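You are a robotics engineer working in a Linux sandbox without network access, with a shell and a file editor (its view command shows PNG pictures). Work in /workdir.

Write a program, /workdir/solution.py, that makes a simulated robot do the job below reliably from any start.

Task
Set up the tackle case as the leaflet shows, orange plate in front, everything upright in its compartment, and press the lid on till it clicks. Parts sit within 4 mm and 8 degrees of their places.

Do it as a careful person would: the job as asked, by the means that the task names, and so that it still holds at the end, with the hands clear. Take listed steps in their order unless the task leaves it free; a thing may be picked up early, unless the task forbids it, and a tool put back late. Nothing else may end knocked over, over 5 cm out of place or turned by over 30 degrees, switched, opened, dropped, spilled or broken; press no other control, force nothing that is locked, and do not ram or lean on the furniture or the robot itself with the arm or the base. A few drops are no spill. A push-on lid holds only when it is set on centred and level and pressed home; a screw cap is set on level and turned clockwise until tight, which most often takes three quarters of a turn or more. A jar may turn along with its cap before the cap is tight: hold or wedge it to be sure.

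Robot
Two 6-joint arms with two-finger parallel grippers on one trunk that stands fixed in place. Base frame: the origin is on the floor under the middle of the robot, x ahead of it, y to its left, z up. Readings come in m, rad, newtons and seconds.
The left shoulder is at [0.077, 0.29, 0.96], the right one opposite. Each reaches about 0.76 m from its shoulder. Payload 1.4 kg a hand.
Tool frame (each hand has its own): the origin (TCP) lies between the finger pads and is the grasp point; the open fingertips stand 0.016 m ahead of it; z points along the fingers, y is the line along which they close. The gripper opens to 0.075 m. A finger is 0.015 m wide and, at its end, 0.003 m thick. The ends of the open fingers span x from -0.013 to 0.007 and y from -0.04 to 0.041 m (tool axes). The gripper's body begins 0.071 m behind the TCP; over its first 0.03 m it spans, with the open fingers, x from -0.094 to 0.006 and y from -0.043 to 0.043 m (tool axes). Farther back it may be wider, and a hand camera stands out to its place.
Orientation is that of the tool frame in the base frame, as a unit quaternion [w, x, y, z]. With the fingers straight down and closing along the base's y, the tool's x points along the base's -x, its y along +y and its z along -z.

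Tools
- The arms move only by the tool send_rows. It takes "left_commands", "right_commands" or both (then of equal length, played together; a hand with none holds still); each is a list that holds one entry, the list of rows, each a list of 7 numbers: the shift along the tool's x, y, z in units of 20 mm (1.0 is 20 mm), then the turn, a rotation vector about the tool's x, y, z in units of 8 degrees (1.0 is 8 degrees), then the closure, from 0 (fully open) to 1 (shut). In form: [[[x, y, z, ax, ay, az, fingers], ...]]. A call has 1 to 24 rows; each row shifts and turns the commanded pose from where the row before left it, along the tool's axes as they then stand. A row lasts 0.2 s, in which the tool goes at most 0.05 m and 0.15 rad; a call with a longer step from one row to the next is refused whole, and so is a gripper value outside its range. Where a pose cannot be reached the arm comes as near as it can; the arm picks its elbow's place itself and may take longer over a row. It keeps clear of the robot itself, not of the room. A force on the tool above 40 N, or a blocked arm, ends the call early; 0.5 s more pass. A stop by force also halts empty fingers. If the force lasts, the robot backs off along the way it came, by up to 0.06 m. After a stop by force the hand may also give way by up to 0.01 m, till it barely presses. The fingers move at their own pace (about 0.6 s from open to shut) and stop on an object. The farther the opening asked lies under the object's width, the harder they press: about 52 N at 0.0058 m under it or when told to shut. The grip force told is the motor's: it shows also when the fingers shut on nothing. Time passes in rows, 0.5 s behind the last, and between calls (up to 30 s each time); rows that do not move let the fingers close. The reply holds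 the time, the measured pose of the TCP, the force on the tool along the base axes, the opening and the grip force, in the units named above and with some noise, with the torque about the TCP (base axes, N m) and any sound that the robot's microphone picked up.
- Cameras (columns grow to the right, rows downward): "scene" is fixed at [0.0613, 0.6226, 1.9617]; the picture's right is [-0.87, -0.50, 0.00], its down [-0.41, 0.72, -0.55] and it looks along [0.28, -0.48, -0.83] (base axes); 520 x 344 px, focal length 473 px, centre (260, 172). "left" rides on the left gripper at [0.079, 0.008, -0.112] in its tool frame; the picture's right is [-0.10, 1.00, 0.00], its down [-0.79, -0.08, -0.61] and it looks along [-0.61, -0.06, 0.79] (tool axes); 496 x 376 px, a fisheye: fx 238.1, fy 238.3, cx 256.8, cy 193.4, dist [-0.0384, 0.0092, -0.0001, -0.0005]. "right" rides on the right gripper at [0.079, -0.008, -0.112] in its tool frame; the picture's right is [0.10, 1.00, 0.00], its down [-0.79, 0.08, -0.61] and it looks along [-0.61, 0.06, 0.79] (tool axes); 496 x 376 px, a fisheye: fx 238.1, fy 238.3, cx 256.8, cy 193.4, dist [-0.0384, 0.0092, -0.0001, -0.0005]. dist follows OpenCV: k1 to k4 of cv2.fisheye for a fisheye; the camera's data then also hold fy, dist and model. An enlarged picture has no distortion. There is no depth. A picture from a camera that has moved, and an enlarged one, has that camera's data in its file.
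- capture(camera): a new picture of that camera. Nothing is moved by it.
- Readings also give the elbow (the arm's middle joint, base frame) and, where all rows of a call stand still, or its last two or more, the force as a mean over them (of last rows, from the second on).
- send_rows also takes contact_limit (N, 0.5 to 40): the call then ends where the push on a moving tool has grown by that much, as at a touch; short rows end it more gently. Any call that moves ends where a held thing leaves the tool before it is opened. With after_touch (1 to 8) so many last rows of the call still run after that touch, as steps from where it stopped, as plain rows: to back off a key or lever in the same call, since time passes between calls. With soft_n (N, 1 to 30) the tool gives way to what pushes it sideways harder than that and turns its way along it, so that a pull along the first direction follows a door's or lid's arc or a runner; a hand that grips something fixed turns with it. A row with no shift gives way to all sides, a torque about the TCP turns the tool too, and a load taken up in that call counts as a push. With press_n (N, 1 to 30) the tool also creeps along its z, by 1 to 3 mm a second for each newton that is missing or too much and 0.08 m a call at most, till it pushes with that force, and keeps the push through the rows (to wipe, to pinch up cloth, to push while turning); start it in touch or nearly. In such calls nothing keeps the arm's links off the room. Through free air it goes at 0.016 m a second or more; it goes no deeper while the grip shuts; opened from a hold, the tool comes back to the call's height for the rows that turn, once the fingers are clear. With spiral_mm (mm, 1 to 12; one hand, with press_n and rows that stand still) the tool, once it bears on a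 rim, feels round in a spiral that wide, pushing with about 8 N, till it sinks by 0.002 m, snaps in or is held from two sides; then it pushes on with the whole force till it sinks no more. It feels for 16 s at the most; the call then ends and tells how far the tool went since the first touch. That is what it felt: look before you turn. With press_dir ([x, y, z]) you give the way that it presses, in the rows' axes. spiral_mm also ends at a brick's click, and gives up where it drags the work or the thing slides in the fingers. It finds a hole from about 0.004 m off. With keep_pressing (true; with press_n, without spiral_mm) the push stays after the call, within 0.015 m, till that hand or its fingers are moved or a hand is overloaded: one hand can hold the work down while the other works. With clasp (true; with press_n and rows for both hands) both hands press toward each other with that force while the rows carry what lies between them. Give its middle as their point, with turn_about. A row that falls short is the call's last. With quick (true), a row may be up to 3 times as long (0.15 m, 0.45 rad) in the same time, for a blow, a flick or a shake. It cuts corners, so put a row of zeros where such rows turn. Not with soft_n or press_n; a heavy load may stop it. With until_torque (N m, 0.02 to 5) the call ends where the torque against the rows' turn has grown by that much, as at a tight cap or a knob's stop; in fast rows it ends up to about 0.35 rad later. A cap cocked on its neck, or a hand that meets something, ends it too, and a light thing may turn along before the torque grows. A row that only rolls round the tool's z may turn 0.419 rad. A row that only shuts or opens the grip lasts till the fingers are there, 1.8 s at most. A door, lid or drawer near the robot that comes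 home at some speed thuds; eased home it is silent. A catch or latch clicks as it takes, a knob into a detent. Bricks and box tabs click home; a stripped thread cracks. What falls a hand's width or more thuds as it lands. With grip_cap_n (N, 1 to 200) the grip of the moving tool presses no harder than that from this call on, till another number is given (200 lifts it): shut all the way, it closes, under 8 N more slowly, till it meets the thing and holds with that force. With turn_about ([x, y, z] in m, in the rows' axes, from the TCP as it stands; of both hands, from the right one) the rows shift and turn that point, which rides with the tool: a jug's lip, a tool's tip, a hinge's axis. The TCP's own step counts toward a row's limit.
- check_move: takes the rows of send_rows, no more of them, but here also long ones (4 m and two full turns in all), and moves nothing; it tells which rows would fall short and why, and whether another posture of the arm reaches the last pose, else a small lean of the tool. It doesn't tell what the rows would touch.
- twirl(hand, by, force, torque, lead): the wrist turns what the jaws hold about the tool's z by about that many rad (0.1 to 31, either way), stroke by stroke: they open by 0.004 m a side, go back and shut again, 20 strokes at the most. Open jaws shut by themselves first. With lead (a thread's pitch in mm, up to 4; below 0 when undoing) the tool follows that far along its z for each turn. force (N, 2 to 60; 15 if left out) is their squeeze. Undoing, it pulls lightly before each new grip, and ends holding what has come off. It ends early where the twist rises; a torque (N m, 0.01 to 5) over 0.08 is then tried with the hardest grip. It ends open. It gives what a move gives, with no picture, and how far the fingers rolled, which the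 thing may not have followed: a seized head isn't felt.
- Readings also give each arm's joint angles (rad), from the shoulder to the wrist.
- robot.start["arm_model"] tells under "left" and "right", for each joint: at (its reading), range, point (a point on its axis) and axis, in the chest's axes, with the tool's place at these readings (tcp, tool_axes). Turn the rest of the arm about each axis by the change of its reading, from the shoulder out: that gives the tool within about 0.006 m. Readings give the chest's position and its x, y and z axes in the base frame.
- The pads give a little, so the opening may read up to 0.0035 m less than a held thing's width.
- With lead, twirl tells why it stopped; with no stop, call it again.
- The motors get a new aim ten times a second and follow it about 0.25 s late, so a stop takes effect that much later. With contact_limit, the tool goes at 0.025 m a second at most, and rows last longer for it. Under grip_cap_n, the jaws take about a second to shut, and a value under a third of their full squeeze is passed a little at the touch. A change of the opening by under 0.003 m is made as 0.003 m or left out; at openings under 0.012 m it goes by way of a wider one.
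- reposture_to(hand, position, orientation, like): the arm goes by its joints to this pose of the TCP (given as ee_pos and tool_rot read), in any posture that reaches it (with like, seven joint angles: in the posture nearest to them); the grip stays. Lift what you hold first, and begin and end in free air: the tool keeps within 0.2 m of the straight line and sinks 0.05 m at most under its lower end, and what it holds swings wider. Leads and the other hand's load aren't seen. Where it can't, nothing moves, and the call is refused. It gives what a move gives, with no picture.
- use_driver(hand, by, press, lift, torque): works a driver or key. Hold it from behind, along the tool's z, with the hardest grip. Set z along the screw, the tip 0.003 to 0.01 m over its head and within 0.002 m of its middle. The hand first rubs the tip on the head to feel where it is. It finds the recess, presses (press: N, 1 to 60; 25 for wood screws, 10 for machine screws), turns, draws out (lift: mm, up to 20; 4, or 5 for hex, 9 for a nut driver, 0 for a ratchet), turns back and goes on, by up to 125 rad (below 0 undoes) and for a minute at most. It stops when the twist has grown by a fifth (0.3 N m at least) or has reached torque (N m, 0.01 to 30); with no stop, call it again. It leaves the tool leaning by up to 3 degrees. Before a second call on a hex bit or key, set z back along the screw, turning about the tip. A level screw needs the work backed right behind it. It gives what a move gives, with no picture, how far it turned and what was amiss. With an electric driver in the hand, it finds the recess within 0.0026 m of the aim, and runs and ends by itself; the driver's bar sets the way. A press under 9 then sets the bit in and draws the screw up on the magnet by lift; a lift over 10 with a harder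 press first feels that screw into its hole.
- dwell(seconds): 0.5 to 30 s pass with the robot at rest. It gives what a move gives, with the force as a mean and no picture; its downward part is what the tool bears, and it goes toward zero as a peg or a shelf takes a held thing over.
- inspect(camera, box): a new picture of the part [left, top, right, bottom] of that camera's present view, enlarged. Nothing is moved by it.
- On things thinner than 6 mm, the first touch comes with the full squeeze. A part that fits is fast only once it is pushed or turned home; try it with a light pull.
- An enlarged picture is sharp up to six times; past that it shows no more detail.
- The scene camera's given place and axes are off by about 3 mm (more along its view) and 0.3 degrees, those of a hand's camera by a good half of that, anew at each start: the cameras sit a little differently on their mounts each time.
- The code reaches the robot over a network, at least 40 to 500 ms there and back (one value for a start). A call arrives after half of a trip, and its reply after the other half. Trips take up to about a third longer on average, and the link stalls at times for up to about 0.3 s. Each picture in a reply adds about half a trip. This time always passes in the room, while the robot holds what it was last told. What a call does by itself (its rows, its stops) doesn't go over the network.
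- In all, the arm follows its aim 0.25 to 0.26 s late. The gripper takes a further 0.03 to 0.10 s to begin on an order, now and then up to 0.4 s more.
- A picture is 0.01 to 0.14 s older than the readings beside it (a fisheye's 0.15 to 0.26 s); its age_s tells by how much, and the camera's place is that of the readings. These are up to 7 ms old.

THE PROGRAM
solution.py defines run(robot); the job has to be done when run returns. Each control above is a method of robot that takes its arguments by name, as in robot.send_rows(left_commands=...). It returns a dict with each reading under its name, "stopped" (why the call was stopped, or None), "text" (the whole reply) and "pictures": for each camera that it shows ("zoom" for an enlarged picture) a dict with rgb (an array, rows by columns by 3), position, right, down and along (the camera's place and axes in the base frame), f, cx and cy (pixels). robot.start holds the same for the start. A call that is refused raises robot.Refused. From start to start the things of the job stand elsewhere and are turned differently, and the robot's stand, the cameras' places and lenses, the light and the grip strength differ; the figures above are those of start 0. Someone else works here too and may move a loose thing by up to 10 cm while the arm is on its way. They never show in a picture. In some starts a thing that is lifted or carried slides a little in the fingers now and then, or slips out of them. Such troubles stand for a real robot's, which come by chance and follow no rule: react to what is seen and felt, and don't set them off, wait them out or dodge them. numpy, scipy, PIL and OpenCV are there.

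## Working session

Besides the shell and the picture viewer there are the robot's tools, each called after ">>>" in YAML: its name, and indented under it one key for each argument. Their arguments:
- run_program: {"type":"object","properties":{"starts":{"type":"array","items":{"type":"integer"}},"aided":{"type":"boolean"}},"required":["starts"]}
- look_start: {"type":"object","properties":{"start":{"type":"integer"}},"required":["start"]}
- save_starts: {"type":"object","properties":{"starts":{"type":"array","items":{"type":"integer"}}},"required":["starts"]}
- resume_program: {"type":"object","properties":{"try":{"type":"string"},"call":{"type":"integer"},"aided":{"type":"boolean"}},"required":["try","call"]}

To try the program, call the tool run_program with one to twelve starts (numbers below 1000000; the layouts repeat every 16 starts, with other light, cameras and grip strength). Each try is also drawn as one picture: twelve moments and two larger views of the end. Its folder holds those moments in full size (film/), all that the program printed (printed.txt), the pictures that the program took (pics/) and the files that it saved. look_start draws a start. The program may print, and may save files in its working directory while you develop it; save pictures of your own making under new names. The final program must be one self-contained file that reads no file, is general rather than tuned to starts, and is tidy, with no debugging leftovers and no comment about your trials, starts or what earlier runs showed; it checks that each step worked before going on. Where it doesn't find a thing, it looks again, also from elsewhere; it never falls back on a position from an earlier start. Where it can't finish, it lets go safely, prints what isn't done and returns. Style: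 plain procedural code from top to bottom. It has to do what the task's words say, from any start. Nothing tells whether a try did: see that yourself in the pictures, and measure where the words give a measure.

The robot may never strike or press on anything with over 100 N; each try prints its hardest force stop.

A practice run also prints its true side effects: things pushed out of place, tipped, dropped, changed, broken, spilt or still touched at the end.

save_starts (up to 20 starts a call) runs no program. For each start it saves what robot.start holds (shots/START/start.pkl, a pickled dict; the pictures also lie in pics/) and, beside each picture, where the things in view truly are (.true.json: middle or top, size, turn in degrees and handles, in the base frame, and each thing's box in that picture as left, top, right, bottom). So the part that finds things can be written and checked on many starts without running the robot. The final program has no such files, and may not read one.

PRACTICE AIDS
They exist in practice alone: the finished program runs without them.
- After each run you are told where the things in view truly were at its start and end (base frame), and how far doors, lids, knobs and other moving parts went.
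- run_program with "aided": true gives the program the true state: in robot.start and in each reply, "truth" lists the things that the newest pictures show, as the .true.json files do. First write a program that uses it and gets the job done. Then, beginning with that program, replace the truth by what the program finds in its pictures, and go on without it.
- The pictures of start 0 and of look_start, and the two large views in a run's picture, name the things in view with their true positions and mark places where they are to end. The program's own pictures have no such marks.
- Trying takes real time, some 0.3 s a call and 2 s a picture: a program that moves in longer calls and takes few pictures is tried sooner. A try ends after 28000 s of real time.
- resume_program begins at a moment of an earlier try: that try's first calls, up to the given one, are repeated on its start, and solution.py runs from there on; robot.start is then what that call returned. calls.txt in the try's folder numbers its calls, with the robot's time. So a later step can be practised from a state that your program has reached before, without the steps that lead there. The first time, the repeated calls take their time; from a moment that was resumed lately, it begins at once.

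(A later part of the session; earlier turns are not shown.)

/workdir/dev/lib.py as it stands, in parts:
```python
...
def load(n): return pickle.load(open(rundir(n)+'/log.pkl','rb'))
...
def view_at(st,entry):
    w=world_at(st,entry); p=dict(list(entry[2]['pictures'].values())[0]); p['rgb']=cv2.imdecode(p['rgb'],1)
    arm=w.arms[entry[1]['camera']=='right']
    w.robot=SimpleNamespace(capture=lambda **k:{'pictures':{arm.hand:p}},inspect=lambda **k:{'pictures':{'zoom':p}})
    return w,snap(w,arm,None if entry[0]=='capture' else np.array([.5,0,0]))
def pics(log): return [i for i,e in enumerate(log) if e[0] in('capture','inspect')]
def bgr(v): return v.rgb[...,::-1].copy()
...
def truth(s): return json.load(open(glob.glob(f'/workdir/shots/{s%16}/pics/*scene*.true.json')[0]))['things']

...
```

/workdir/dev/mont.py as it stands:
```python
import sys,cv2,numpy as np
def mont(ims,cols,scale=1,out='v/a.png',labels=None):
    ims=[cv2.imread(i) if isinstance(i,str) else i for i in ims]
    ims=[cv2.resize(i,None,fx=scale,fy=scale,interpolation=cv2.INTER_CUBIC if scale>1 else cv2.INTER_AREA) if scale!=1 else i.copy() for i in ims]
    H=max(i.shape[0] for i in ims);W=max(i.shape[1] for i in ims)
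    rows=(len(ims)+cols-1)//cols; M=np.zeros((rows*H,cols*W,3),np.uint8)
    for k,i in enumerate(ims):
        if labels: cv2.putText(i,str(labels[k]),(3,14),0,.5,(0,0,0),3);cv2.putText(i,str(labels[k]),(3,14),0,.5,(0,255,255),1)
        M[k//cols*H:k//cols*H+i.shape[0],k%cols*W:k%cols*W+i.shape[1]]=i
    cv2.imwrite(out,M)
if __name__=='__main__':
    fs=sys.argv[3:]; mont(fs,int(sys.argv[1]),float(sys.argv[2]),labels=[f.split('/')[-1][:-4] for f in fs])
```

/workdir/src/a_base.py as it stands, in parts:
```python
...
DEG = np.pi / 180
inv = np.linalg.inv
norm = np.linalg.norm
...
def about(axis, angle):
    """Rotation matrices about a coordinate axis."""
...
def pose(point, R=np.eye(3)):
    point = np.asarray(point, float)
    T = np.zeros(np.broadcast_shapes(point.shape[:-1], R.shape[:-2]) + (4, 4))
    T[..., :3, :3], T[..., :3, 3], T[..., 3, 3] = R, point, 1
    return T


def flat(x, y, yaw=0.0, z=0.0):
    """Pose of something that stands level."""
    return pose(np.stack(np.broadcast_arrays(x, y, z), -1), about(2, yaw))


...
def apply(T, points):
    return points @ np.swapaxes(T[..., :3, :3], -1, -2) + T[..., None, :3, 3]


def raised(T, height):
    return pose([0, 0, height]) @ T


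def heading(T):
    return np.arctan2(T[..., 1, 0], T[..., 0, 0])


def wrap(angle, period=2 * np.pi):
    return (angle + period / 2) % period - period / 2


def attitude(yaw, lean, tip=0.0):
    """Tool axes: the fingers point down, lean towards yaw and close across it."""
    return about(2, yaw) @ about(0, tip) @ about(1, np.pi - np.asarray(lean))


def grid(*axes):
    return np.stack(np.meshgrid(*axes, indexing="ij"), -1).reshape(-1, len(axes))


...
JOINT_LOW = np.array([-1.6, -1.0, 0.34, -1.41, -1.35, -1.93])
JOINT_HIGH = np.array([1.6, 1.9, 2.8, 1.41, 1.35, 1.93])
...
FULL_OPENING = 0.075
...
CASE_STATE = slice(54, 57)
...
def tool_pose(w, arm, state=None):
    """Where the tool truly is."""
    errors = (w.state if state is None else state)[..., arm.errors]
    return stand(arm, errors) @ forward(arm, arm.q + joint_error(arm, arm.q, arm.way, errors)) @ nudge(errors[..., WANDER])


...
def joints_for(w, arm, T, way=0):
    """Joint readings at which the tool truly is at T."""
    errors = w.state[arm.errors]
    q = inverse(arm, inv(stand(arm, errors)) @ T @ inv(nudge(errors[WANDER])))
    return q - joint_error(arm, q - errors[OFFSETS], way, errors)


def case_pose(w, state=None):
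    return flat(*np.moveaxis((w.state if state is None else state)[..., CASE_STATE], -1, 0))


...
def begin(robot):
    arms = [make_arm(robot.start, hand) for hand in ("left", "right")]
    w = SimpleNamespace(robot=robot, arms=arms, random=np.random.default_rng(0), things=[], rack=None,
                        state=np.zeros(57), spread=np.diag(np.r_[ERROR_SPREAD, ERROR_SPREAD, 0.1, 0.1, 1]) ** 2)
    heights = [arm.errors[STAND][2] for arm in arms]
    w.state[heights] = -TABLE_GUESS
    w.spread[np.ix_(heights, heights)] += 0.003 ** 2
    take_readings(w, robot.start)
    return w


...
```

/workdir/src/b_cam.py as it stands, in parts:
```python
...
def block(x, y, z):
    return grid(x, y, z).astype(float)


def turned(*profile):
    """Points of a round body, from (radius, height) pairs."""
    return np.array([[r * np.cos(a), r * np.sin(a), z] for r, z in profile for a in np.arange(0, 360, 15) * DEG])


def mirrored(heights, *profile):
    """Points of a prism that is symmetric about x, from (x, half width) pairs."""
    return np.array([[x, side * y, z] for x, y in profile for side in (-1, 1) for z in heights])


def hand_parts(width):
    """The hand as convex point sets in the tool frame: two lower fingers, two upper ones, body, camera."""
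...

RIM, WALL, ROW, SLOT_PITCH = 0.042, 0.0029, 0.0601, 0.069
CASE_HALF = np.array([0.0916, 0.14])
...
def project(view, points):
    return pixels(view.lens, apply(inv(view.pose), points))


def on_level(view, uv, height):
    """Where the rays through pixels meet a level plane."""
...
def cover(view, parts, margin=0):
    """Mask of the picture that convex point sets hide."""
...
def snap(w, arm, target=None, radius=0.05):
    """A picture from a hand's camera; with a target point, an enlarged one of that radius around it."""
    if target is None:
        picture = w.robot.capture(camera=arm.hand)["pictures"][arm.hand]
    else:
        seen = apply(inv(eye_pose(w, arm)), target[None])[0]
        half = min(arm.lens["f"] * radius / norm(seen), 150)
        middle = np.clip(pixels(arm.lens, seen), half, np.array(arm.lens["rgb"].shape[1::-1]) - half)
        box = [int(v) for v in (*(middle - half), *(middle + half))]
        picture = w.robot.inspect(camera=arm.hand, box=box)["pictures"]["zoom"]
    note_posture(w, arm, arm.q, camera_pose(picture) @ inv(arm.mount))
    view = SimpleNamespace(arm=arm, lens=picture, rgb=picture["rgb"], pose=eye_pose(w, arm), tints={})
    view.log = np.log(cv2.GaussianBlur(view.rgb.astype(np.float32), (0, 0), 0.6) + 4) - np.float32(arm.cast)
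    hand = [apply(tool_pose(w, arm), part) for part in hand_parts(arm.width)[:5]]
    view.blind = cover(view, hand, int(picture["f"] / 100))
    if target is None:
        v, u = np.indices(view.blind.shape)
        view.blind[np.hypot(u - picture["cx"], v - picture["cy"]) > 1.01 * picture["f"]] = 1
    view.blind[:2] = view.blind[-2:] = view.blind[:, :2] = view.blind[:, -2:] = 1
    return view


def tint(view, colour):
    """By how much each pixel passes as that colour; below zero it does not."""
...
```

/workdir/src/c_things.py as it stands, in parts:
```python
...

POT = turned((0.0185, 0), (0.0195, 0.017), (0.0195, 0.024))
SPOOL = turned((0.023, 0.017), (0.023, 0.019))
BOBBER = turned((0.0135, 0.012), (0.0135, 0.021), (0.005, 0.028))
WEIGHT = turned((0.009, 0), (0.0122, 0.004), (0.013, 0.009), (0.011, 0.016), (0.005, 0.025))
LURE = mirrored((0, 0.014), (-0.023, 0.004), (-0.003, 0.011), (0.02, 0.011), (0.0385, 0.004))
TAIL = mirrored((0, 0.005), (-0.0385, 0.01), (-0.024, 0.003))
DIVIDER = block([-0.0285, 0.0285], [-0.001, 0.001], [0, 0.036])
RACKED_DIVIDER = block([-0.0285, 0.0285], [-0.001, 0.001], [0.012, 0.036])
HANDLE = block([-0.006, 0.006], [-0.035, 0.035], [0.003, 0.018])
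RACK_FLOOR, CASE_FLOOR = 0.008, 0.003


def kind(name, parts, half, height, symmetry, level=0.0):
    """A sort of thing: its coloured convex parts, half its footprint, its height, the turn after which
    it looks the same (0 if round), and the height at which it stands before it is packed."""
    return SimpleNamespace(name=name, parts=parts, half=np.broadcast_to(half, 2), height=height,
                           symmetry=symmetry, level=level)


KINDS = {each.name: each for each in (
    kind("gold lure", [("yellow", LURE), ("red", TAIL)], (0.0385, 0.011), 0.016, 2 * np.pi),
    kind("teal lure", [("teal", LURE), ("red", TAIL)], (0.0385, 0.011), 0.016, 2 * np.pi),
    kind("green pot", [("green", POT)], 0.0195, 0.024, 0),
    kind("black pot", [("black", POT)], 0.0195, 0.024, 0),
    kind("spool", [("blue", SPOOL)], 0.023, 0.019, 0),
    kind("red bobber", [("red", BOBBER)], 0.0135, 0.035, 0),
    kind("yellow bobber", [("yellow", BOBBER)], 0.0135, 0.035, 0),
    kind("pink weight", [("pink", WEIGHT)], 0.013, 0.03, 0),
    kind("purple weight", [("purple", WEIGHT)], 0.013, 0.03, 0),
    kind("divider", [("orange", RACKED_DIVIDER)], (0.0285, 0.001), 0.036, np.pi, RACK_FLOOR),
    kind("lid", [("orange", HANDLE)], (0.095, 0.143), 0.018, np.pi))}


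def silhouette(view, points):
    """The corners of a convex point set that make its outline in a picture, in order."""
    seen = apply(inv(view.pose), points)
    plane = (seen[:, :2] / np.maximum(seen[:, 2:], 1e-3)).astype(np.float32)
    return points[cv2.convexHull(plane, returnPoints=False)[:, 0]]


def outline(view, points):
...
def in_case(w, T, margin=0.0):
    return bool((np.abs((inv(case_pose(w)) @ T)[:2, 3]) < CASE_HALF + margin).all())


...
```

>>> run_program:
  starts: [0]
  aided: true

```text
start 0: the program ran to its end; ended at 77 s after 38 calls; force stops 0; side effects: none; picture: runs/016_start0/film.png
truly, at the start (base frame, m): tackle case middle [0.569, -0.122, 0.761], turned -84.0 degrees; divider middle [0.369, -0.329, 0.766], turned -89.0 degrees; divider middle [0.37, -0.365, 0.766], turned -89.0 degrees; divider middle [0.37, -0.401, 0.766], turned -89.0 degrees; divider middle [0.371, -0.437, 0.766], turned -89.0 degrees; divider middle [0.371, -0.473, 0.766], turned -89.0 degrees; divider middle [0.372, -0.509, 0.766], turned -89.0 degrees; gold jigging lure middle [0.381, 0.325, 0.748], turned 135.0 degrees; teal jigging lure middle [0.329, -0.002, 0.748], turned -88.0 degrees; green bait pot middle [0.472, 0.097, 0.752], turned 74.0 degrees; blue line spool middle [0.506, 0.224, 0.749], turned 178.0 degrees; blue line spool middle [0.414, -0.159, 0.749], turned -84.0 degrees; black bait pot middle [0.435, 0.166, 0.752], turned -60.0 degrees; red bobber middle [0.326, -0.161, 0.757], turned -110.0 degrees; yellow bobber middle [0.612, 0.193, 0.757], turned 51.0 degrees; pink depth weight middle [0.636, 0.101, 0.755], turned 165.0 degrees
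truly, at the end (base frame, m): tackle case middle [0.569, -0.122, 0.761], turned -84.0 degrees; divider middle [0.369, -0.329, 0.766], turned -89.0 degrees; divider middle [0.37, -0.365, 0.766], turned -89.0 degrees; divider middle [0.37, -0.401, 0.766], turned -89.0 degrees; divider middle [0.371, -0.437, 0.766], turned -89.0 degrees; divider middle [0.371, -0.473, 0.766], turned -89.0 degrees; divider middle [0.372, -0.509, 0.766], turned -89.0 degrees; teal jigging lure middle [0.329, -0.002, 0.748], turned -88.0 degrees; green bait pot middle [0.472, 0.097, 0.752], turned 74.0 degrees; blue line spool middle [0.506, 0.224, 0.749], turned 178.0 degrees; blue line spool middle [0.414, -0.159, 0.749], turned -84.0 degrees; black bait pot middle [0.435, 0.166, 0.752], turned -60.0 degrees; red bobber middle [0.326, -0.161, 0.757], turned -110.0 degrees; yellow bobber middle [0.612, 0.193, 0.757], turned 51.0 degrees; pink depth weight middle [0.636, 0.101, 0.755], turned 165.0 degrees; purple depth weight middle [0.588, 0.344, 0.755], turned -2.0 degrees
cal [True, np.True_, np.True_, np.True_] [ 0.572 -0.116  0.111]
cal [True, np.True_, np.True_, np.True_] [ 0.56  -0.128  0.093]
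```

View /workdir/v/lay.png

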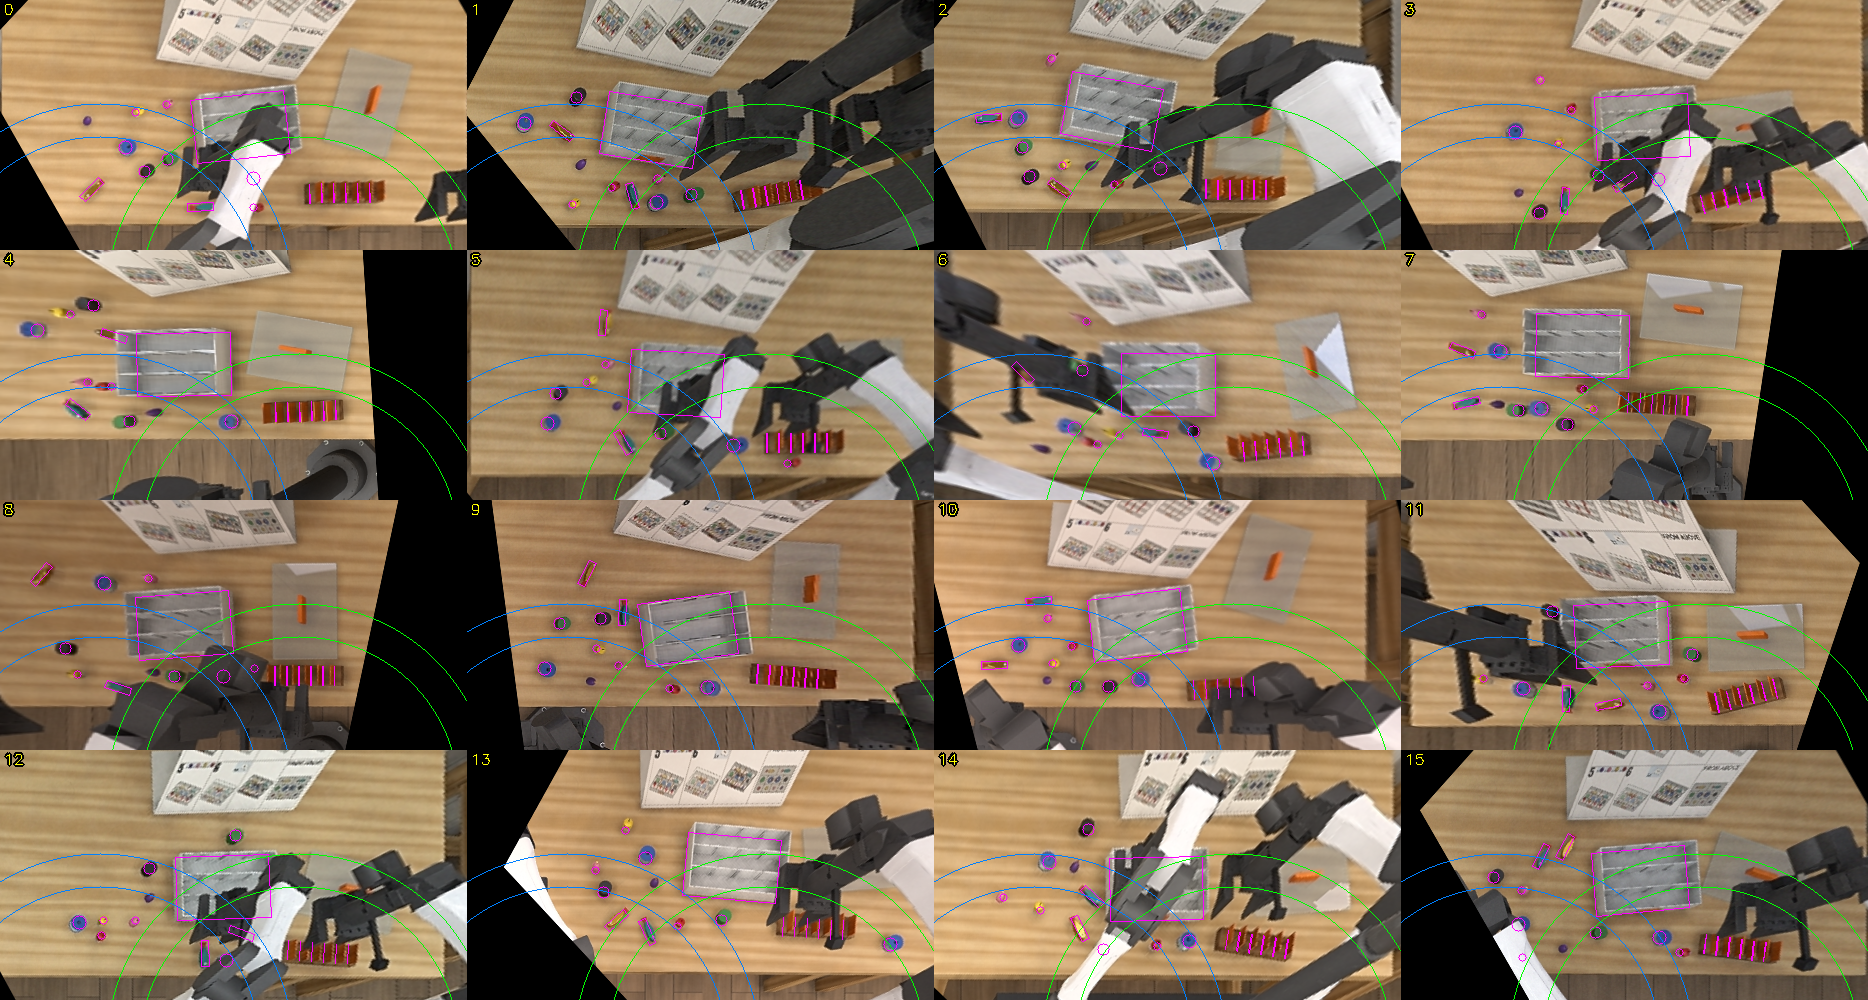

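```bash
cd /workdir && python3 dev/mont.py 4 0.9 $(ls runs/016_start0/pics/*.png | tail -9 | grep -v -e "$(ls runs/016_start0/pics/*.png | tail -2 | head -1)")
```

```text
(no output)
```

View /workdir/v/a.png

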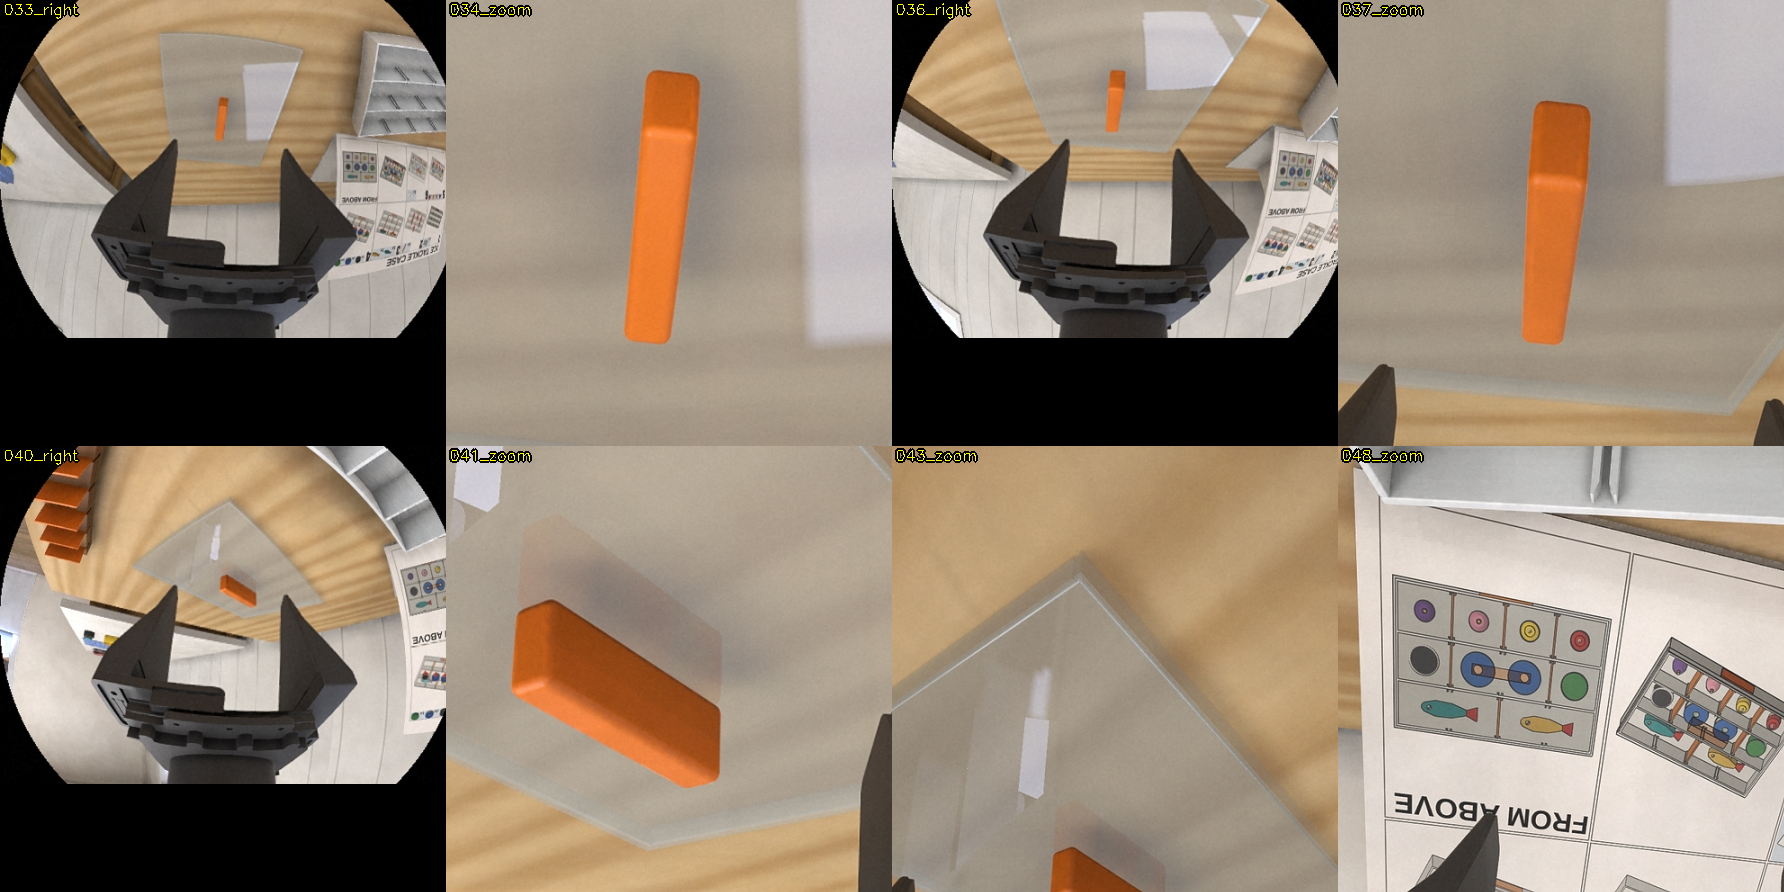

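```bash
cd /workdir && cat > dev/m1.py <<'EOF'
from lib import *
st,log=load(16); P=pics(log); print([(i,log[i][0]) for i in P[-9:]])
w,v=view_at(st,log[P[-1]]); im=bgr(v)
src=np.float32([[1393,575],[1611,619],[1592,756],[1394,726]])-[1338,446]; src=(src/0.9).astype(np.float32)
S=3; dst=np.float32([[140,91.6],[-140,91.6],[-140,-91.6],[140,-91.6]])*S+[450,300]
out=cv2.warpPerspective(im,cv2.getPerspectiveTransform(src,dst.astype(np.float32)),(900,600),flags=cv2.INTER_CUBIC)
for x in(-1,0,1): cv2.line(out,(0,int(300+x*60.1*S)),(900,int(300+x*60.1*S)),(255,0,255),1)
for y in(-103,-68.5,-34.25,0,34.25,68.5,103): cv2.line(out,(int(450+y*S),0),(int(450+y*S),600),(255,0,255),1)
cv2.imwrite('v/a.png',out)
# handle
V=[view_at(st,log[i])[1] for i in (P[-8],P[-6],P[-4])]
def box(p): return block([-p[0],p[0]],[-p[1],p[1]],[p[2],p[3]])
def res(x,T0):
    r=[]
    for v,pts in zip(V,E):
        T=flat(*x[:3]); ring=project(v,silhouette(v,apply(T,box(x[3:7])))); 
        h=ConvexHull(ring).equations; r.append((pts@h[:,:2].T+h[:,2]).max(1))
    return np.concatenate(r)
E=[]
for v in V:
    m=(tint(v,'orange')>0).astype(np.uint8); c=max(cv2.findContours(m,0,1)[0],key=len)[:,0]; E.append(c[::6]+.5)
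x=optimize.least_squares(res,[.63,-.5,1.3,.006,.035,.01,.028],args=(0,),loss='soft_l1',x_scale=[1e-3,1e-3,.02,1e-3,1e-3,1e-3,1e-3]); print(x.x*1000,np.sqrt(np.mean(x.fun**2)))
T=flat(*x.x[:3])
v=view_at(st,log[P[-3]])[1]
for uv,hs in(((np.array([1080,579])-[892,446])/.9,(.008,.01,.012)),((np.array([1081,553])-[892,446])/.9,(0,))):
    for h in hs: print(h,apply(inv(T),on_level(v,uv,h)[None])*1000)
EOF
python3 dev/m1.py
```

```text
[(25, 'capture'), (26, 'inspect'), (28, 'capture'), (29, 'inspect'), (31, 'capture'), (32, 'inspect'), (33, 'inspect'), (36, 'capture'), (37, 'inspect')]
[ 625.364 -501.385 1285.086    6.434   40.747   13.026   34.914] 3.923842319745422
0.008 [[ 93.719 139.16    8.   ]]
0.01 [[ 94.907 140.419  10.   ]]
0.012 [[ 96.095 141.679  12.   ]]
0 [[ 94.213 140.104   0.   ]]
```

View /workdir/v/a.png

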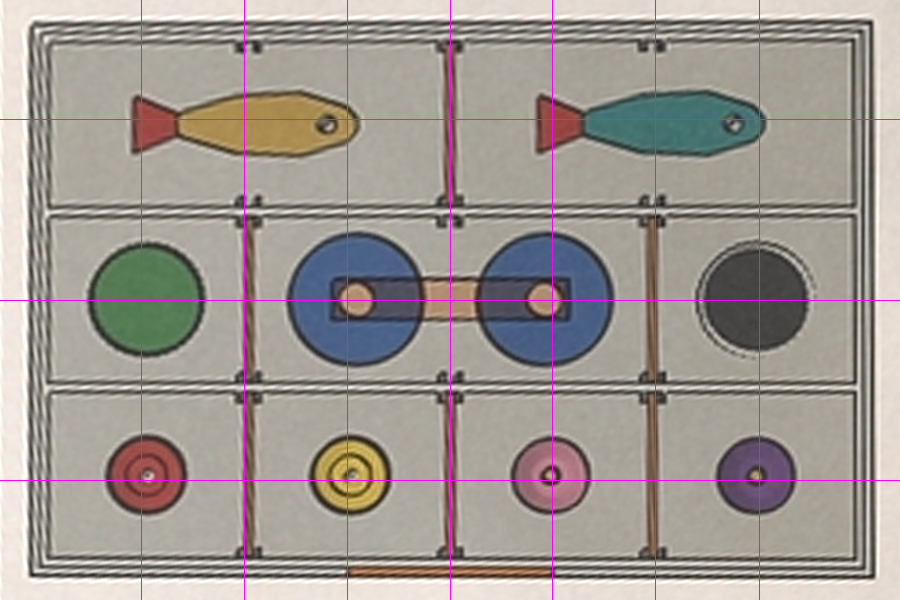

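```bash
cd /workdir
python3 - <<'EOF'
import re
s=open('src/b_cam.py').read()
s=s.replace("RIM, WALL, ROW, SLOT_PITCH = 0.042, 0.0029, 0.0601, 0.069","RIM, WALL, ROW, SLOT_PITCH = 0.042, 0.0029, 0.0601, 0.0685")
s=s.replace('''    hand = [apply(tool_pose(w, arm), part) for part in hand_parts(arm.width)[:5]]
    view.blind = cover(view, hand, int(picture["f"] / 100))
''','''    in_the_way = []
    for each in w.arms:
        parts = hand_parts(each.width)[:5 if each is arm else 6]
        if each.held and target is None:
            parts += [apply(each.held.pose, shape) for _, shape in each.held.sort.parts]
        parts = [apply(tool_pose(w, each), part) for part in parts]
        in_the_way += [part for part in parts if each is arm or apply(inv(view.pose), part)[:, 2].min() > 0.02]
    view.blind = cover(view, in_the_way, int(picture["f"] / 100))
''')
open('src/b_cam.py','w').write(s)
s=open('src/c_things.py').read()
a=s.index("POT = turned"); b=s.index("def silhouette")
s=s[:a]+'''POT = turned((0.0185, 0), (0.0195, 0.017), (0.0195, 0.024))
SPOOL = turned((0.023, 0.017), (0.023, 0.019))
BOBBER = turned((0.0135, 0.012), (0.0135, 0.021), (0.005, 0.028))
WEIGHT = turned((0.009, 0), (0.0122, 0.004), (0.013, 0.009), (0.011, 0.016), (0.005, 0.025))
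LURE = mirrored((0, 0.014), (-0.023, 0.0038), (-0.002, 0.01), (0.0195, 0.011), (0.035, 0.005), (0.0385, 0.0015))
TAIL = mirrored((0, 0.005), (-0.0385, 0.0096), (-0.023, 0.0034))
DIVIDER = block([-0.0285, 0.0285], [-0.001, 0.001], [0, 0.036])
RACKED_DIVIDER = block([-0.0285, 0.0285], [-0.001, 0.001], [0.012, 0.036])
HANDLE = block([-0.0402, 0.0402], [-0.0068, 0.0068], [0.0125, 0.0345])
RACK_FLOOR, CASE_FLOOR = 0.008, 0.0035
LID_HALF, LID_TOP = np.array([0.1432, 0.0949]), 0.012


def kind(name, parts, half, height, grip_height, symmetry=0.0, level=0.0):
    """A sort of thing: its coloured convex parts, half its footprint, its height, where it is gripped, the
    turn after which it looks the same (0 if round), and the height at which it stands before it is packed."""
    return SimpleNamespace(name=name, parts=parts, half=np.broadcast_to(half, 2), height=height,
                           grip_height=grip_height, symmetry=symmetry, level=level)


KINDS = {each.name: each for each in (
    kind("gold lure", [("yellow", LURE), ("red", TAIL)], (0.0385, 0.011), 0.016, 0.013, 2 * np.pi),
    kind("teal lure", [("teal", LURE), ("red", TAIL)], (0.0385, 0.011), 0.016, 0.013, 2 * np.pi),
    kind("green pot", [("green", POT)], 0.0195, 0.024, 0.017),
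    kind("black pot", [("black", POT)], 0.0195, 0.024, 0.017),
    kind("spool", [("blue", SPOOL)], 0.023, 0.019, 0.014),
    kind("red bobber", [("red", BOBBER)], 0.0135, 0.035, 0.016),
    kind("yellow bobber", [("yellow", BOBBER)], 0.0135, 0.035, 0.016),
    kind("pink weight", [("pink", WEIGHT)], 0.013, 0.03, 0.013),
    kind("purple weight", [("purple", WEIGHT)], 0.013, 0.03, 0.013),
    kind("divider", [("orange", RACKED_DIVIDER)], (0.0285, 0.001), 0.036, 0.028, np.pi, RACK_FLOOR),
    kind("lid", [("orange", HANDLE)], (0.0405, 0.007), 0.035, 0.026, np.pi))}
DIVIDERS, LID = KINDS["divider"], KINDS["lid"]


def place(name, x, y, yaw=0.0, z=CASE_FLOOR):
    """A place in the case, and whether its part is there."""
    return SimpleNamespace(sort=KINDS[name], pose=flat(x, y, yaw, z), filled=False)


def leaflet():
    """The places that the leaflet shows, in its order."""
    outer, inner = 0.1033, 0.0343
    return [place("divider", ROW, 0), place("divider", 0, SLOT_PITCH), place("divider", 0, -SLOT_PITCH),
            place("divider", -ROW, SLOT_PITCH), place("divider", -ROW, 0), place("divider", -ROW, -SLOT_PITCH),
            place("gold lure", ROW, 0.069, -np.pi / 2), place("teal lure", ROW, -0.069, -np.pi / 2),
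            place("green pot", 0, outer), place("spool", 0, 0.032),
            place("spool", 0, -0.032), place("black pot", 0, -outer),
            place("red bobber", -ROW, outer), place("yellow bobber", -ROW, inner),
            place("pink weight", -ROW, -inner), place("purple weight", -ROW, -outer),
            place("lid", 0, 0, np.pi / 2, RIM + 0.002 - LID_TOP)]


'''+s[b:]
open('src/c_things.py','w').write(s)
s=open('src/a_base.py').read()
s=s.replace("things=[], rack=None,","things=[], rack=[], places=leaflet(),")
open('src/a_base.py','w').write(s)
EOF
cat > src/d_plan.py <<'EOF'
# ---------------------------------------------------------------- room for the hand

TRAVEL_HEIGHT = 0.062


def prism(T, half, top, rounding=0.0):
    """An upright obstacle whose footprint is a box with rounded corners."""
    return [*T[:2, 3], heading(T), *half, rounding, top]


def prisms_of(sort, T):
    body = prism(T, sort.half, T[2, 3] + sort.height, sort.half[1] if not sort.symmetry else 0)
    return [body, prism(T, LID_HALF, T[2, 3] + LID_TOP)] if sort is LID else [body]


def case_prisms(case, places):
    """The walls and ribs of the case at that pose, and what is in those places."""
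    rows = ROW * np.arange(-1.5, 2)
    boxes = [(x, 0, WALL / 2, CASE_HALF[1]) for x in rows]
    boxes += [(0, side * (CASE_HALF[1] - WALL / 2), CASE_HALF[0], WALL / 2) for side in (-1, 1)]
    boxes += [(x, y, 0.0055, 0.004) for x, y in grid(rows, SLOT_PITCH * np.arange(-1, 2))]
    walls = [prism(case @ flat(x, y), half, RIM) for x, y, *half in boxes]
    return walls + [row for each in places for row in prisms_of(each.sort, case @ each.pose)]


def table_prisms(w, skip=None):
    """The rack and the loose things."""
    rack = [prism(T, (0.035, 0.019), 0.02) for T in w.rack]
    return rack + [row for thing in w.things if thing is not skip for row in prisms_of(thing.sort, thing.pose)]


def obstacles(w, skip=None):
    return case_prisms(case_pose(w), [each for each in w.places if each.filled]) + table_prisms(w, skip)


def clearance(points, prisms):
    """Least distance of each set of points from the obstacles; below zero inside one."""
    least = np.full(points.shape[:-1], 0.06)
    low = points[..., 2] < RIM + 0.02
    near, found = points[low], least[low]
    for x, y, yaw, half_x, half_y, rounding, top in prisms:
        beyond = np.abs((near[:, :2] - [x, y]) @ about(2, yaw)[:2, :2]) - [half_x - rounding, half_y - rounding]
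        beside = norm(np.maximum(beyond, 0), axis=1) + np.minimum(np.maximum(*beyond.T), 0) - rounding
        found = np.minimum(found, np.maximum(beside, near[:, 2] - top))
    least[low] = found
    return least.min(-1)


def hand_points(width):
    """Points along the edges of the fingers, and over the hand's body and camera."""
    parts = hand_parts(width)
    edges = [np.linspace(part[:4], part[4:], 11) for part in parts[:2]]
    edges += [np.linspace(part[[0, 1, 2, 3]], part[[8, 9, 4, 5]], 9) for part in parts[2:4]]
    body = grid(np.linspace(-0.094, 0.007, 6), np.linspace(-0.045, 0.045, 6), [-0.068])
    camera = np.linspace(parts[5][::2], parts[5][1::2], 4)
    return np.vstack([each.reshape(-1, 3) for each in edges + [body, camera]])


def footprint(half, z=0.001):
    """Points spread over a level box."""
    return grid(*[np.linspace(-h, h, int(2 * h / 0.012) + 2) for h in half], [z])


def hovering(T, load=np.zeros((1, 3))):
    """Tool poses above T at which the hand and the points of its load pass over everything."""
    lowest = apply(T, np.vstack([*hand_parts(0.05), load]))[..., 2].min(-1)
    return pose(np.maximum(TRAVEL_HEIGHT - lowest, 0)[..., None] * [0, 0, 1]) @ T


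def strain(w, arm, T):
    """How hard tool poses are for an arm: 0 at ease, infinite out of reach."""
    q = joints_for(w, arm, T)
    room = np.minimum(q - JOINT_LOW, JOINT_HIGH - q)
    cost = (np.maximum(1 - room / [0.2, 0.2, 0.5, 0.15, 0.25, 0.2], 0) ** 2) @ [3, 3, 6, 3, 3, 3]
    return np.where(room.min(-1) > 0.02, cost + 0.3 * q[..., 4] ** 2, np.inf)


def crowding(T, width, prisms):
    """How tight it is for the hand at tool poses T with that opening: 0 with room, infinite where it hits."""
    points = apply(T, hand_points(width))
    room = np.minimum(clearance(points, prisms), 4 * points[..., 2].min(-1) - 0.004)
    return np.where(room > 0.001, 4 * np.maximum(1 - room / 0.007, 0) ** 2, np.inf)


def awkwardness(w, arm, T, width, prisms):
    """The cost of coming straight down to tool poses T."""
    cost = np.maximum(strain(w, arm, T), strain(w, arm, hovering(T)))
    cost[cost < np.inf] += crowding(T[cost < np.inf], width, prisms)
    return cost


# ---------------------------------------------------------------- grasps

PAD = pose([0, 0, -0.008])


def grips(sort):
    """Poses of the tool in a thing's frame, and what each costs."""
    leans = np.r_[-20:41:10, 15, 25, 35, 45:61:3]
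    shifts = {"divider": [0], "lid": [0, -0.015, -0.028]}.get(sort.name, [0, -0.006, -0.011])
    rises = [0] if sort.symmetry or sort.half[1] < 0.015 else [0, 0.004]
    yaw, lean, shift, rise = grid([0, 180] if sort.symmetry else [0], leans, shifts, rises).T
    keep = (lean > 44) | ((shift == 0) & (rise == 0))
    yaw, lean, shift, rise = yaw[keep], lean[keep], shift[keep], rise[keep]
    forth = 0.004 * (sort.symmetry > np.pi)
    poses = (flat(forth, 0, yaw * DEG) @ flat(shift, 0, 0, sort.grip_height + rise)
             @ pose([0, 0, 0], attitude(0, lean * DEG)) @ PAD)
    return poses, ((lean - 15) / 25) ** 2 - 300 * shift + 200 * rise


def slants(sort):
    """Turns of the tool about a thing that stands, which shutting the fingers undoes, and what each costs."""
    if not sort.symmetry:
        return flat(0, 0, np.arange(0, 360, 15) * DEG), np.zeros(24)
    twists, tips = {"divider": ([0], [0]), "lid": ([0, -8, 8], np.r_[-24:25:8])}.get(
        sort.name, (np.r_[-45:46:15], [0, -10, 10]))
    twist, tip = grid(twists, tips).T
    pivot = pose([0, 0, sort.grip_height - 0.008])
    lift = pose(np.abs(tip)[:, None] * [0, 0, 0.00015])
    return (lift @ flat(0, 0, twist * DEG) @ pivot @ pose([0, 0, 0], about(0, tip * DEG)) @ inv(pivot),
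            (twist / 15) ** 2 + np.abs(tip) / 6)


def opening_for(sort, gap_each_side, twist=0.0):
    across = (2 * sort.half[1] + 0.022 * abs(np.sin(twist))) / abs(np.cos(twist)) if sort.symmetry else 2 * sort.half[1]
    return min(across + 2 * gap_each_side, FULL_OPENING)


def taking_costs(w, arm, thing, prisms):
    """Tool poses, openings and costs for taking a thing, by slant and grip."""
    sort, (turns, turn_cost), (holds, hold_cost) = thing.sort, slants(thing.sort), grips(thing.sort)
    poses = thing.pose @ turns[:, None] @ holds
    spare = 0.004 if in_case(w, thing.pose) and sort is not LID else 0.008
    widths = np.array([opening_for(sort, spare, heading(turn)) for turn in turns])
    costs = np.zeros(poses.shape[:2])
    for width in set(widths):
        costs[widths == width] = awkwardness(w, arm, poses[widths == width], width, prisms)
    return poses, widths, costs + turn_cost[:, None] + hold_cost


def laying_poses(sort, T):
    """Tool poses for laying a thing at T, by turn and grip."""
    turns = np.arange(0, 2 * np.pi, sort.symmetry or 15 * DEG)
    return T @ flat(0, 0, turns)[:, None] @ grips(sort)[0]


def best_transfer(w, thing, goal, before, after, arms):
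    """The easiest way to bring a thing to the goal in one grip, among the obstacles before and after; or None."""
    best = None
    for arm in arms:
        poses = laying_poses(thing.sort, goal)
        laying = awkwardness(w, arm, poses, opening_for(thing.sort, 0.003), after)
        if laying.min() < np.inf:
            takes, widths, taking = taking_costs(w, arm, thing, before)
            grip = np.argmin(taking.min(0) + laying.min(0))
            slant, turn = taking[:, grip].argmin(), laying[:, grip].argmin()
            cost = taking[slant, grip] + laying[turn, grip]
            if cost < (best.cost if best else np.inf):
                hold = grips(thing.sort)[0][grip]
                best = SimpleNamespace(arm=arm, cost=cost, width=widths[slant], hold=hold,
                                       approach=inv(thing.pose) @ takes[slant, grip],
                                       turn=inv(goal) @ poses[turn, grip] @ inv(hold))
    return best


def free_spots(w, thing, taken):
    """Poses on the table at which a thing would stand clear of those obstacles, the handiest first."""
    yaws = np.arange(0, thing.sort.symmetry or 0.01, 45 * DEG)
    spots = flat(*grid(np.arange(w.edge + thing.sort.half[0] + 0.025, 0.6, 0.025), np.arange(-0.5, 0.51, 0.025), yaws).T)
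    room = clearance(apply(spots, footprint(thing.sort.half)) - [0, 0, 1], taken)
    way = norm(spots[:, :2, 3] - thing.pose[:2, 3], axis=1) + 2 * np.abs(spots[:, 0, 3] - 0.42) - 4 * room
    return spots[np.argsort(way)[room[np.argsort(way)] > 0.02]]


# ---------------------------------------------------------------- where the case should stand

def stand_costs(w, stands, places, arms):
    """For poses of the case, the cost of the hardest of those places."""
    worst = np.zeros(len(stands))
    for each in places:
        poses = laying_poses(each.sort, each.pose)
        earlier = w.places[:[other is each for other in w.places].index(True)]
        cost = crowding(poses, opening_for(each.sort, 0.003), case_prisms(np.eye(4), earlier)) + grips(each.sort)[1]
        some = cost < cost.min() + 3
        poses, cost = stands[:, None] @ poses[some], cost[some] - cost.min()
        reach = [np.maximum(strain(w, arm, poses), strain(w, arm, raised(poses, 0.05))) for arm in arms]
        worst = np.maximum(worst, (np.min(reach, 0) + cost).min(1))
    return worst


def case_route(start, goal):
    """Poses of the case on its way: a wide turn is made on arrival, a slight one as it goes."""
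    turn, share = wrap(heading(goal) - heading(start)), np.linspace(0, 1, 11)
    points = start[:2, 3] + share[:, None] * (goal - start)[:2, 3]
    if abs(turn) < 45 * DEG:
        return flat(*points.T, heading(start) + share * turn)
    return np.concatenate([flat(*points.T, heading(start)),
                           flat(*points[-1], heading(start) + np.linspace(0, turn, 19)[1:])])


def swept(route):
    return [prism(T, CASE_HALF + 0.003, RIM) for T in route]


def in_the_way(things, zone):
    return [thing for thing in things if clearance(apply(thing.pose, footprint(thing.sort.half)), zone) < 0.012]


def best_stand(w, places, arms):
    """Where the case should stand, plate in front, for those places to be within easy reach."""
    case = case_pose(w)
    xs = np.arange(max(w.edge + CASE_HALF[0], 0.42), 0.58, 0.015)
    stands = flat(*grid(xs, np.arange(-0.16, 0.17, 0.02), np.r_[-20:21:10] * DEG).T)
    stands = np.concatenate([case[None], stands]) if abs(wrap(heading(case))) < 25 * DEG else stands
    costs = stand_costs(w, stands, places, arms) + 1.5 * (wrap(heading(stands)) / (20 * DEG)) ** 2
    costs += 3 * norm(stands[:, :2, 3] - case[:2, 3], axis=1) + np.any(stands != case, axis=(1, 2))
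    parts = [thing for thing in w.things if thing.sort not in (DIVIDERS, LID)]
    fixed = [prism(T, (0.035, 0.019), 1) for T in w.rack]
    fixed += [prism(thing.pose, LID_HALF, 1) for thing in w.things if thing.sort is LID]
    best, least = None, np.inf
    for k in np.argsort(costs):
        if costs[k] >= least:
            break
        route = case_route(case, stands[k])
        outline = apply(route, footprint(CASE_HALF)) - [0, 0, 1]
        room = clearance(outline, fixed)
        if room.min() >= min(room[0], 0.012) and outline[..., 0].max() < w.back:
            cost = costs[k] + 0.5 * len(in_the_way(parts, swept(route))) * np.any(stands[k] != case)
            best, least = (stands[k], cost) if cost < least else (best, least)
    return best
EOF
cat > dev/p1.py <<'EOF'
from lib import *
NM={'gold jigging lure':'gold lure','teal jigging lure':'teal lure','green bait pot':'green pot','black bait pot':'black pot','blue line spool':'spool','pink depth weight':'pink weight'}
LIDS={0:(.64,-.50,-16),1:(.57,-.3,90),2:(.59,-.37,0),3:(.56,-.45,100),4:(.64,-.32,80),5:(.57,-.55,90),6:(.60,-.58,18),7:(.77,-.28,82),8:(.62,-.32,0),9:(.68,-.41,0),10:(.75,-.40,-18),11:(.54,-.46,90),12:(.54,-.45,80),13:(.6,-.75,90),14:(.57,-.42,100),15:(.58,-.42,70)}
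def world(s):
    st=pickle.load(open(f'shots/{s}/start.pkl','rb')); w=begin(SimpleNamespace(start=st)); T=truth(s)
    w.state[CASE_STATE]=[*T[0]['centre'][:2],(T[0]['yaw']+90)*DEG]
    for t in T[1:]:
        k=KINDS[NM.get(t['name'],t['name'])]; w.things.append(SimpleNamespace(sort=k,pose=flat(*t['centre'][:2],(t['yaw']+90*(k is DIVIDERS))*DEG,k.level)))
        if k is DIVIDERS: w.rack.append(w.things[-1].pose)
    x,y,a=LIDS[s]; w.things.append(SimpleNamespace(sort=LID,pose=flat(x,y,a*DEG)))
    w.edge=min(t.pose[0,3]-t.sort.half[0] for t in w.things)-.025; w.back=apply(case_pose(w),footprint(CASE_HALF))[:,0].max()+.02
    return w
if __name__=='__main__':
  for s in range(16):
    w=world(s); t0=time.time(); out=[]
    for places,arms in((w.places,w.arms),(w.places[:6],w.arms[1:]),(w.places[6:],w.arms)):
        S=best_stand(w,places,arms)
        if S is None: out.append(None); continue
        parts=[t for t in w.things if t.sort not in(DIVIDERS,LID)]
        out.append((np.round([*S[:2,3],heading(S)/DEG],2).tolist(),len(in_the_way(parts,swept(case_route(case_pose(w),S)))),round(float(stand_costs(w,S[None],w.places[:6],w.arms[1:])[0]),1),round(float(stand_costs(w,S[None],w.places[6:],w.arms)[0]),1)))
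    print(s,w.state[CASE_STATE].round(2),round(w.edge,2),out,round(time.time()-t0,1))
EOF
python3 dev/p1.py
```

```text
Traceback (most recent call last):
  File "/workdir/dev/p1.py", line 17, in <module>
    S=best_stand(w,places,arms)
  File "/workdir/src/d_plan.py", line 215, in best_stand
    costs = stand_costs(w, stands, places, arms) + 1.5 * (wrap(heading(stands)) / (20 * DEG)) ** 2
            ~~~~~~~~~~~^^^^^^^^^^^^^^^^^^^^^^^^^
  File "/workdir/src/d_plan.py", line 187, in stand_costs
    worst = np.maximum(worst, (np.min(reach, 0) + cost).min(1))
                              ~~~~~~~~~~~~~~~~~~~~~~~~~~~~~^^^
ValueError: zero-size array to reduction operation minimum which has no identity
```

```bash
cd /workdir && cat > dev/p2.py <<'EOF'
from p1 import *
w=world(0)
for i in (0,6,8,9,10,11,12,13,16):
    each=w.places[i]; poses=laying_poses(each.sort,each.pose); pts=apply(poses,hand_points(opening_for(each.sort,.003)))
    room=clearance(pts,case_prisms(np.eye(4),w.places[:i]))*1000
    G=grips(each.sort)[0]; lean=np.degrees(np.arccos(-G[:,2,2]))*np.sign(G[:,0,2]*-G[:,0,0]+1e-9)
    k=[j for j in range(len(G)) if lean[j]<44][:10]; k=sorted(k,key=lambda j:lean[j])
    print(each.sort.name,lean[k].round(0),'minz',(pts[0,k,:,2].min(-1)*1000).round(0))
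    for t in ([0] if each.sort.symmetry else [0,1,2,3,6]): print('  ',t*15,room[t,k].round(1))
EOF
python3 dev/p2.py
```

```text
divider [-20. -10.   0.  10.  15.  20.  25.  30.  35.  40.] minz [22. 23. 24. 23. 22. 22. 22. 22. 22. 22.]
   0 [0.  0.  1.5 5.3 6.3 7.6 8.4 6.9 5.3 3.9]
gold lure [-20. -10.   0.  10.  15.  20.  25.  30.  35.  40.] minz [7. 8. 8. 8. 7. 7. 7. 7. 7. 7.]
   0 [-2.   1.9  1.9  3.7  4.5  4.6  4.6  3.8  3.1  3.1]
green pot [-20. -10.   0.  10.  15.  20.  25.  30.  35.  40.] minz [11. 12. 12. 12. 11. 11. 11. 11. 11. 11.]
   0 [-1.2 -0.2 -0.4  1.1  1.5  2.5  2.   2.   0.7 -1.4]
   15 [-1.4 -1.1 -1.4 -0.7  0.3  0.8 -0.1 -0.9 -0.8 -0.8]
   30 [-1.  -1.4 -1.2 -0.7 -1.3 -1.  -1.1 -0.5 -1.4 -0.7]
   45 [-1.4 -1.1 -1.1 -1.  -1.3 -1.2 -1.4 -1.4 -1.  -1. ]
   90 [-1.1 -1.1 -1.1 -1.1 -1.1 -1.1 -1.1 -1.1 -1.1 -1.1]
spool [-20. -10.   0.  10.  15.  20.  25.  30.  35.  40.] minz [8. 9. 9. 9. 8. 8. 8. 8. 8. 8.]
   0 [-3.  -2.8 -2.8 -1.2  0.7  0.9  0.5  0.2  0.2 -1.4]
   15 [-2.4 -3.1 -0.7 -1.3 -1.2 -0.9 -0.4 -0.3 -1.4 -0.6]
   30 [-0.9 -0.8 -1.2 -1.1 -0.9 -1.3 -0.9 -1.2 -1.1 -1.3]
   45 [-1.4 -1.  -1.1 -1.4 -1.1 -1.4 -1.3 -1.  -1.3 -1.3]
   90 [-1.7 -1.7 -1.1 -1.1 -1.1 -1.1 -1.1 -1.1 -1.1 -1.1]
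spool [-20. -10.   0.  10.  15.  20.  25.  30.  35.  40.] minz [8. 9. 9. 9. 8. 8. 8. 8. 8. 8.]
   0 [-3.  -2.8 -2.8 -1.2  0.7  0.9  0.5  0.2  0.2 -1.4]
   15 [-1.3 -1.6 -0.6 -1.3 -1.2 -0.6 -1.4 -0.9 -1.4 -0.6]
   30 [-0.9 -0.8 -1.2 -1.1 -0.6 -1.3 -0.9 -1.2 -1.1 -1.3]
   45 [-3.  -1.  -1.1 -1.4 -1.1 -1.4 -1.3 -1.  -1.3 -1.3]
   90 [-2.3 -2.3 -1.7 -1.1 -1.1 -1.1 -1.1 -1.1 -1.1 -1.1]
black pot [-20. -10.   0.  10.  15.  20.  25.  30.  35.  40.] minz [11. 12. 12. 12. 11. 11. 11. 11. 11. 11.]
   0 [-1.2 -0.2 -0.4  1.1  1.5  2.5  2.   2.   0.7 -1.4]
   15 [-1.2 -1.4 -1.4 -0.7  0.3 -0.  -0.5 -0.9 -1.2 -1.3]
   30 [-1.2 -1.1 -0.8 -0.7 -1.3 -0.4 -1.3 -0.8 -1.4 -1.4]
   45 [-2.  -1.  -0.9 -1.  -1.1 -1.2 -1.4 -1.4 -1.  -1. ]
   90 [-1.9 -2.8 -1.5 -1.1 -1.1 -1.1 -1.1 -1.1 -1.1 -1.1]
red bobber [-20. -10.   0.  10.  15.  20.  25.  30.  35.  40.] minz [10. 11. 12. 11. 10. 10. 10. 10. 10. 10.]
   0 [-2.9 -0.2 -0.4  2.8  4.7  6.8  6.4  5.   4.3  2. ]
   15 [-1.3 -1.4 -1.4 -0.6  0.5  2.5  3.5  1.7 -0.3 -0.7]
   30 [-1.3 -1.2 -1.3 -0.9 -1.1  0.3  0.  -1.3 -0.7 -1.1]
   45 [-1.  -1.3 -1.2 -1.3 -0.4 -1.4 -0.7 -1.1 -0.6 -1.4]
   90 [ 1.1 -0.7  0.8  3.5  2.8  2.8  2.8  2.1  2.1  2. ]
yellow bobber [-20. -10.   0.  10.  15.  20.  25.  30.  35.  40.] minz [10. 11. 12. 11. 10. 10. 10. 10. 10. 10.]
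   0 [-2.9 -0.2 -0.4  2.8  4.7  6.8  6.   4.5  3.7  2. ]
   15 [-3.2 -2.8 -1.4 -0.6  0.5  2.5  3.5  1.7 -0.3 -0.7]
   30 [-2.4 -2.4 -1.3 -0.9 -1.1  0.3  0.  -1.3 -0.7 -1.1]
   45 [-1.2 -1.  -0.9 -1.3 -0.4 -1.4 -0.7 -1.1 -0.6 -1.4]
   90 [-0.9  0.1  0.1  2.9  2.8  2.8  2.8  2.1  2.1  2. ]
lid [-20. -10.   0.  10.  15.  20.  25.  30.  35.  40.] minz [49. 49. 50. 49. 49. 48. 48. 48. 48. 48.]
   0 [11.3 11.5 11.6 11.  10.9 10.9 10.8 10.8 10.8 10.8]
```

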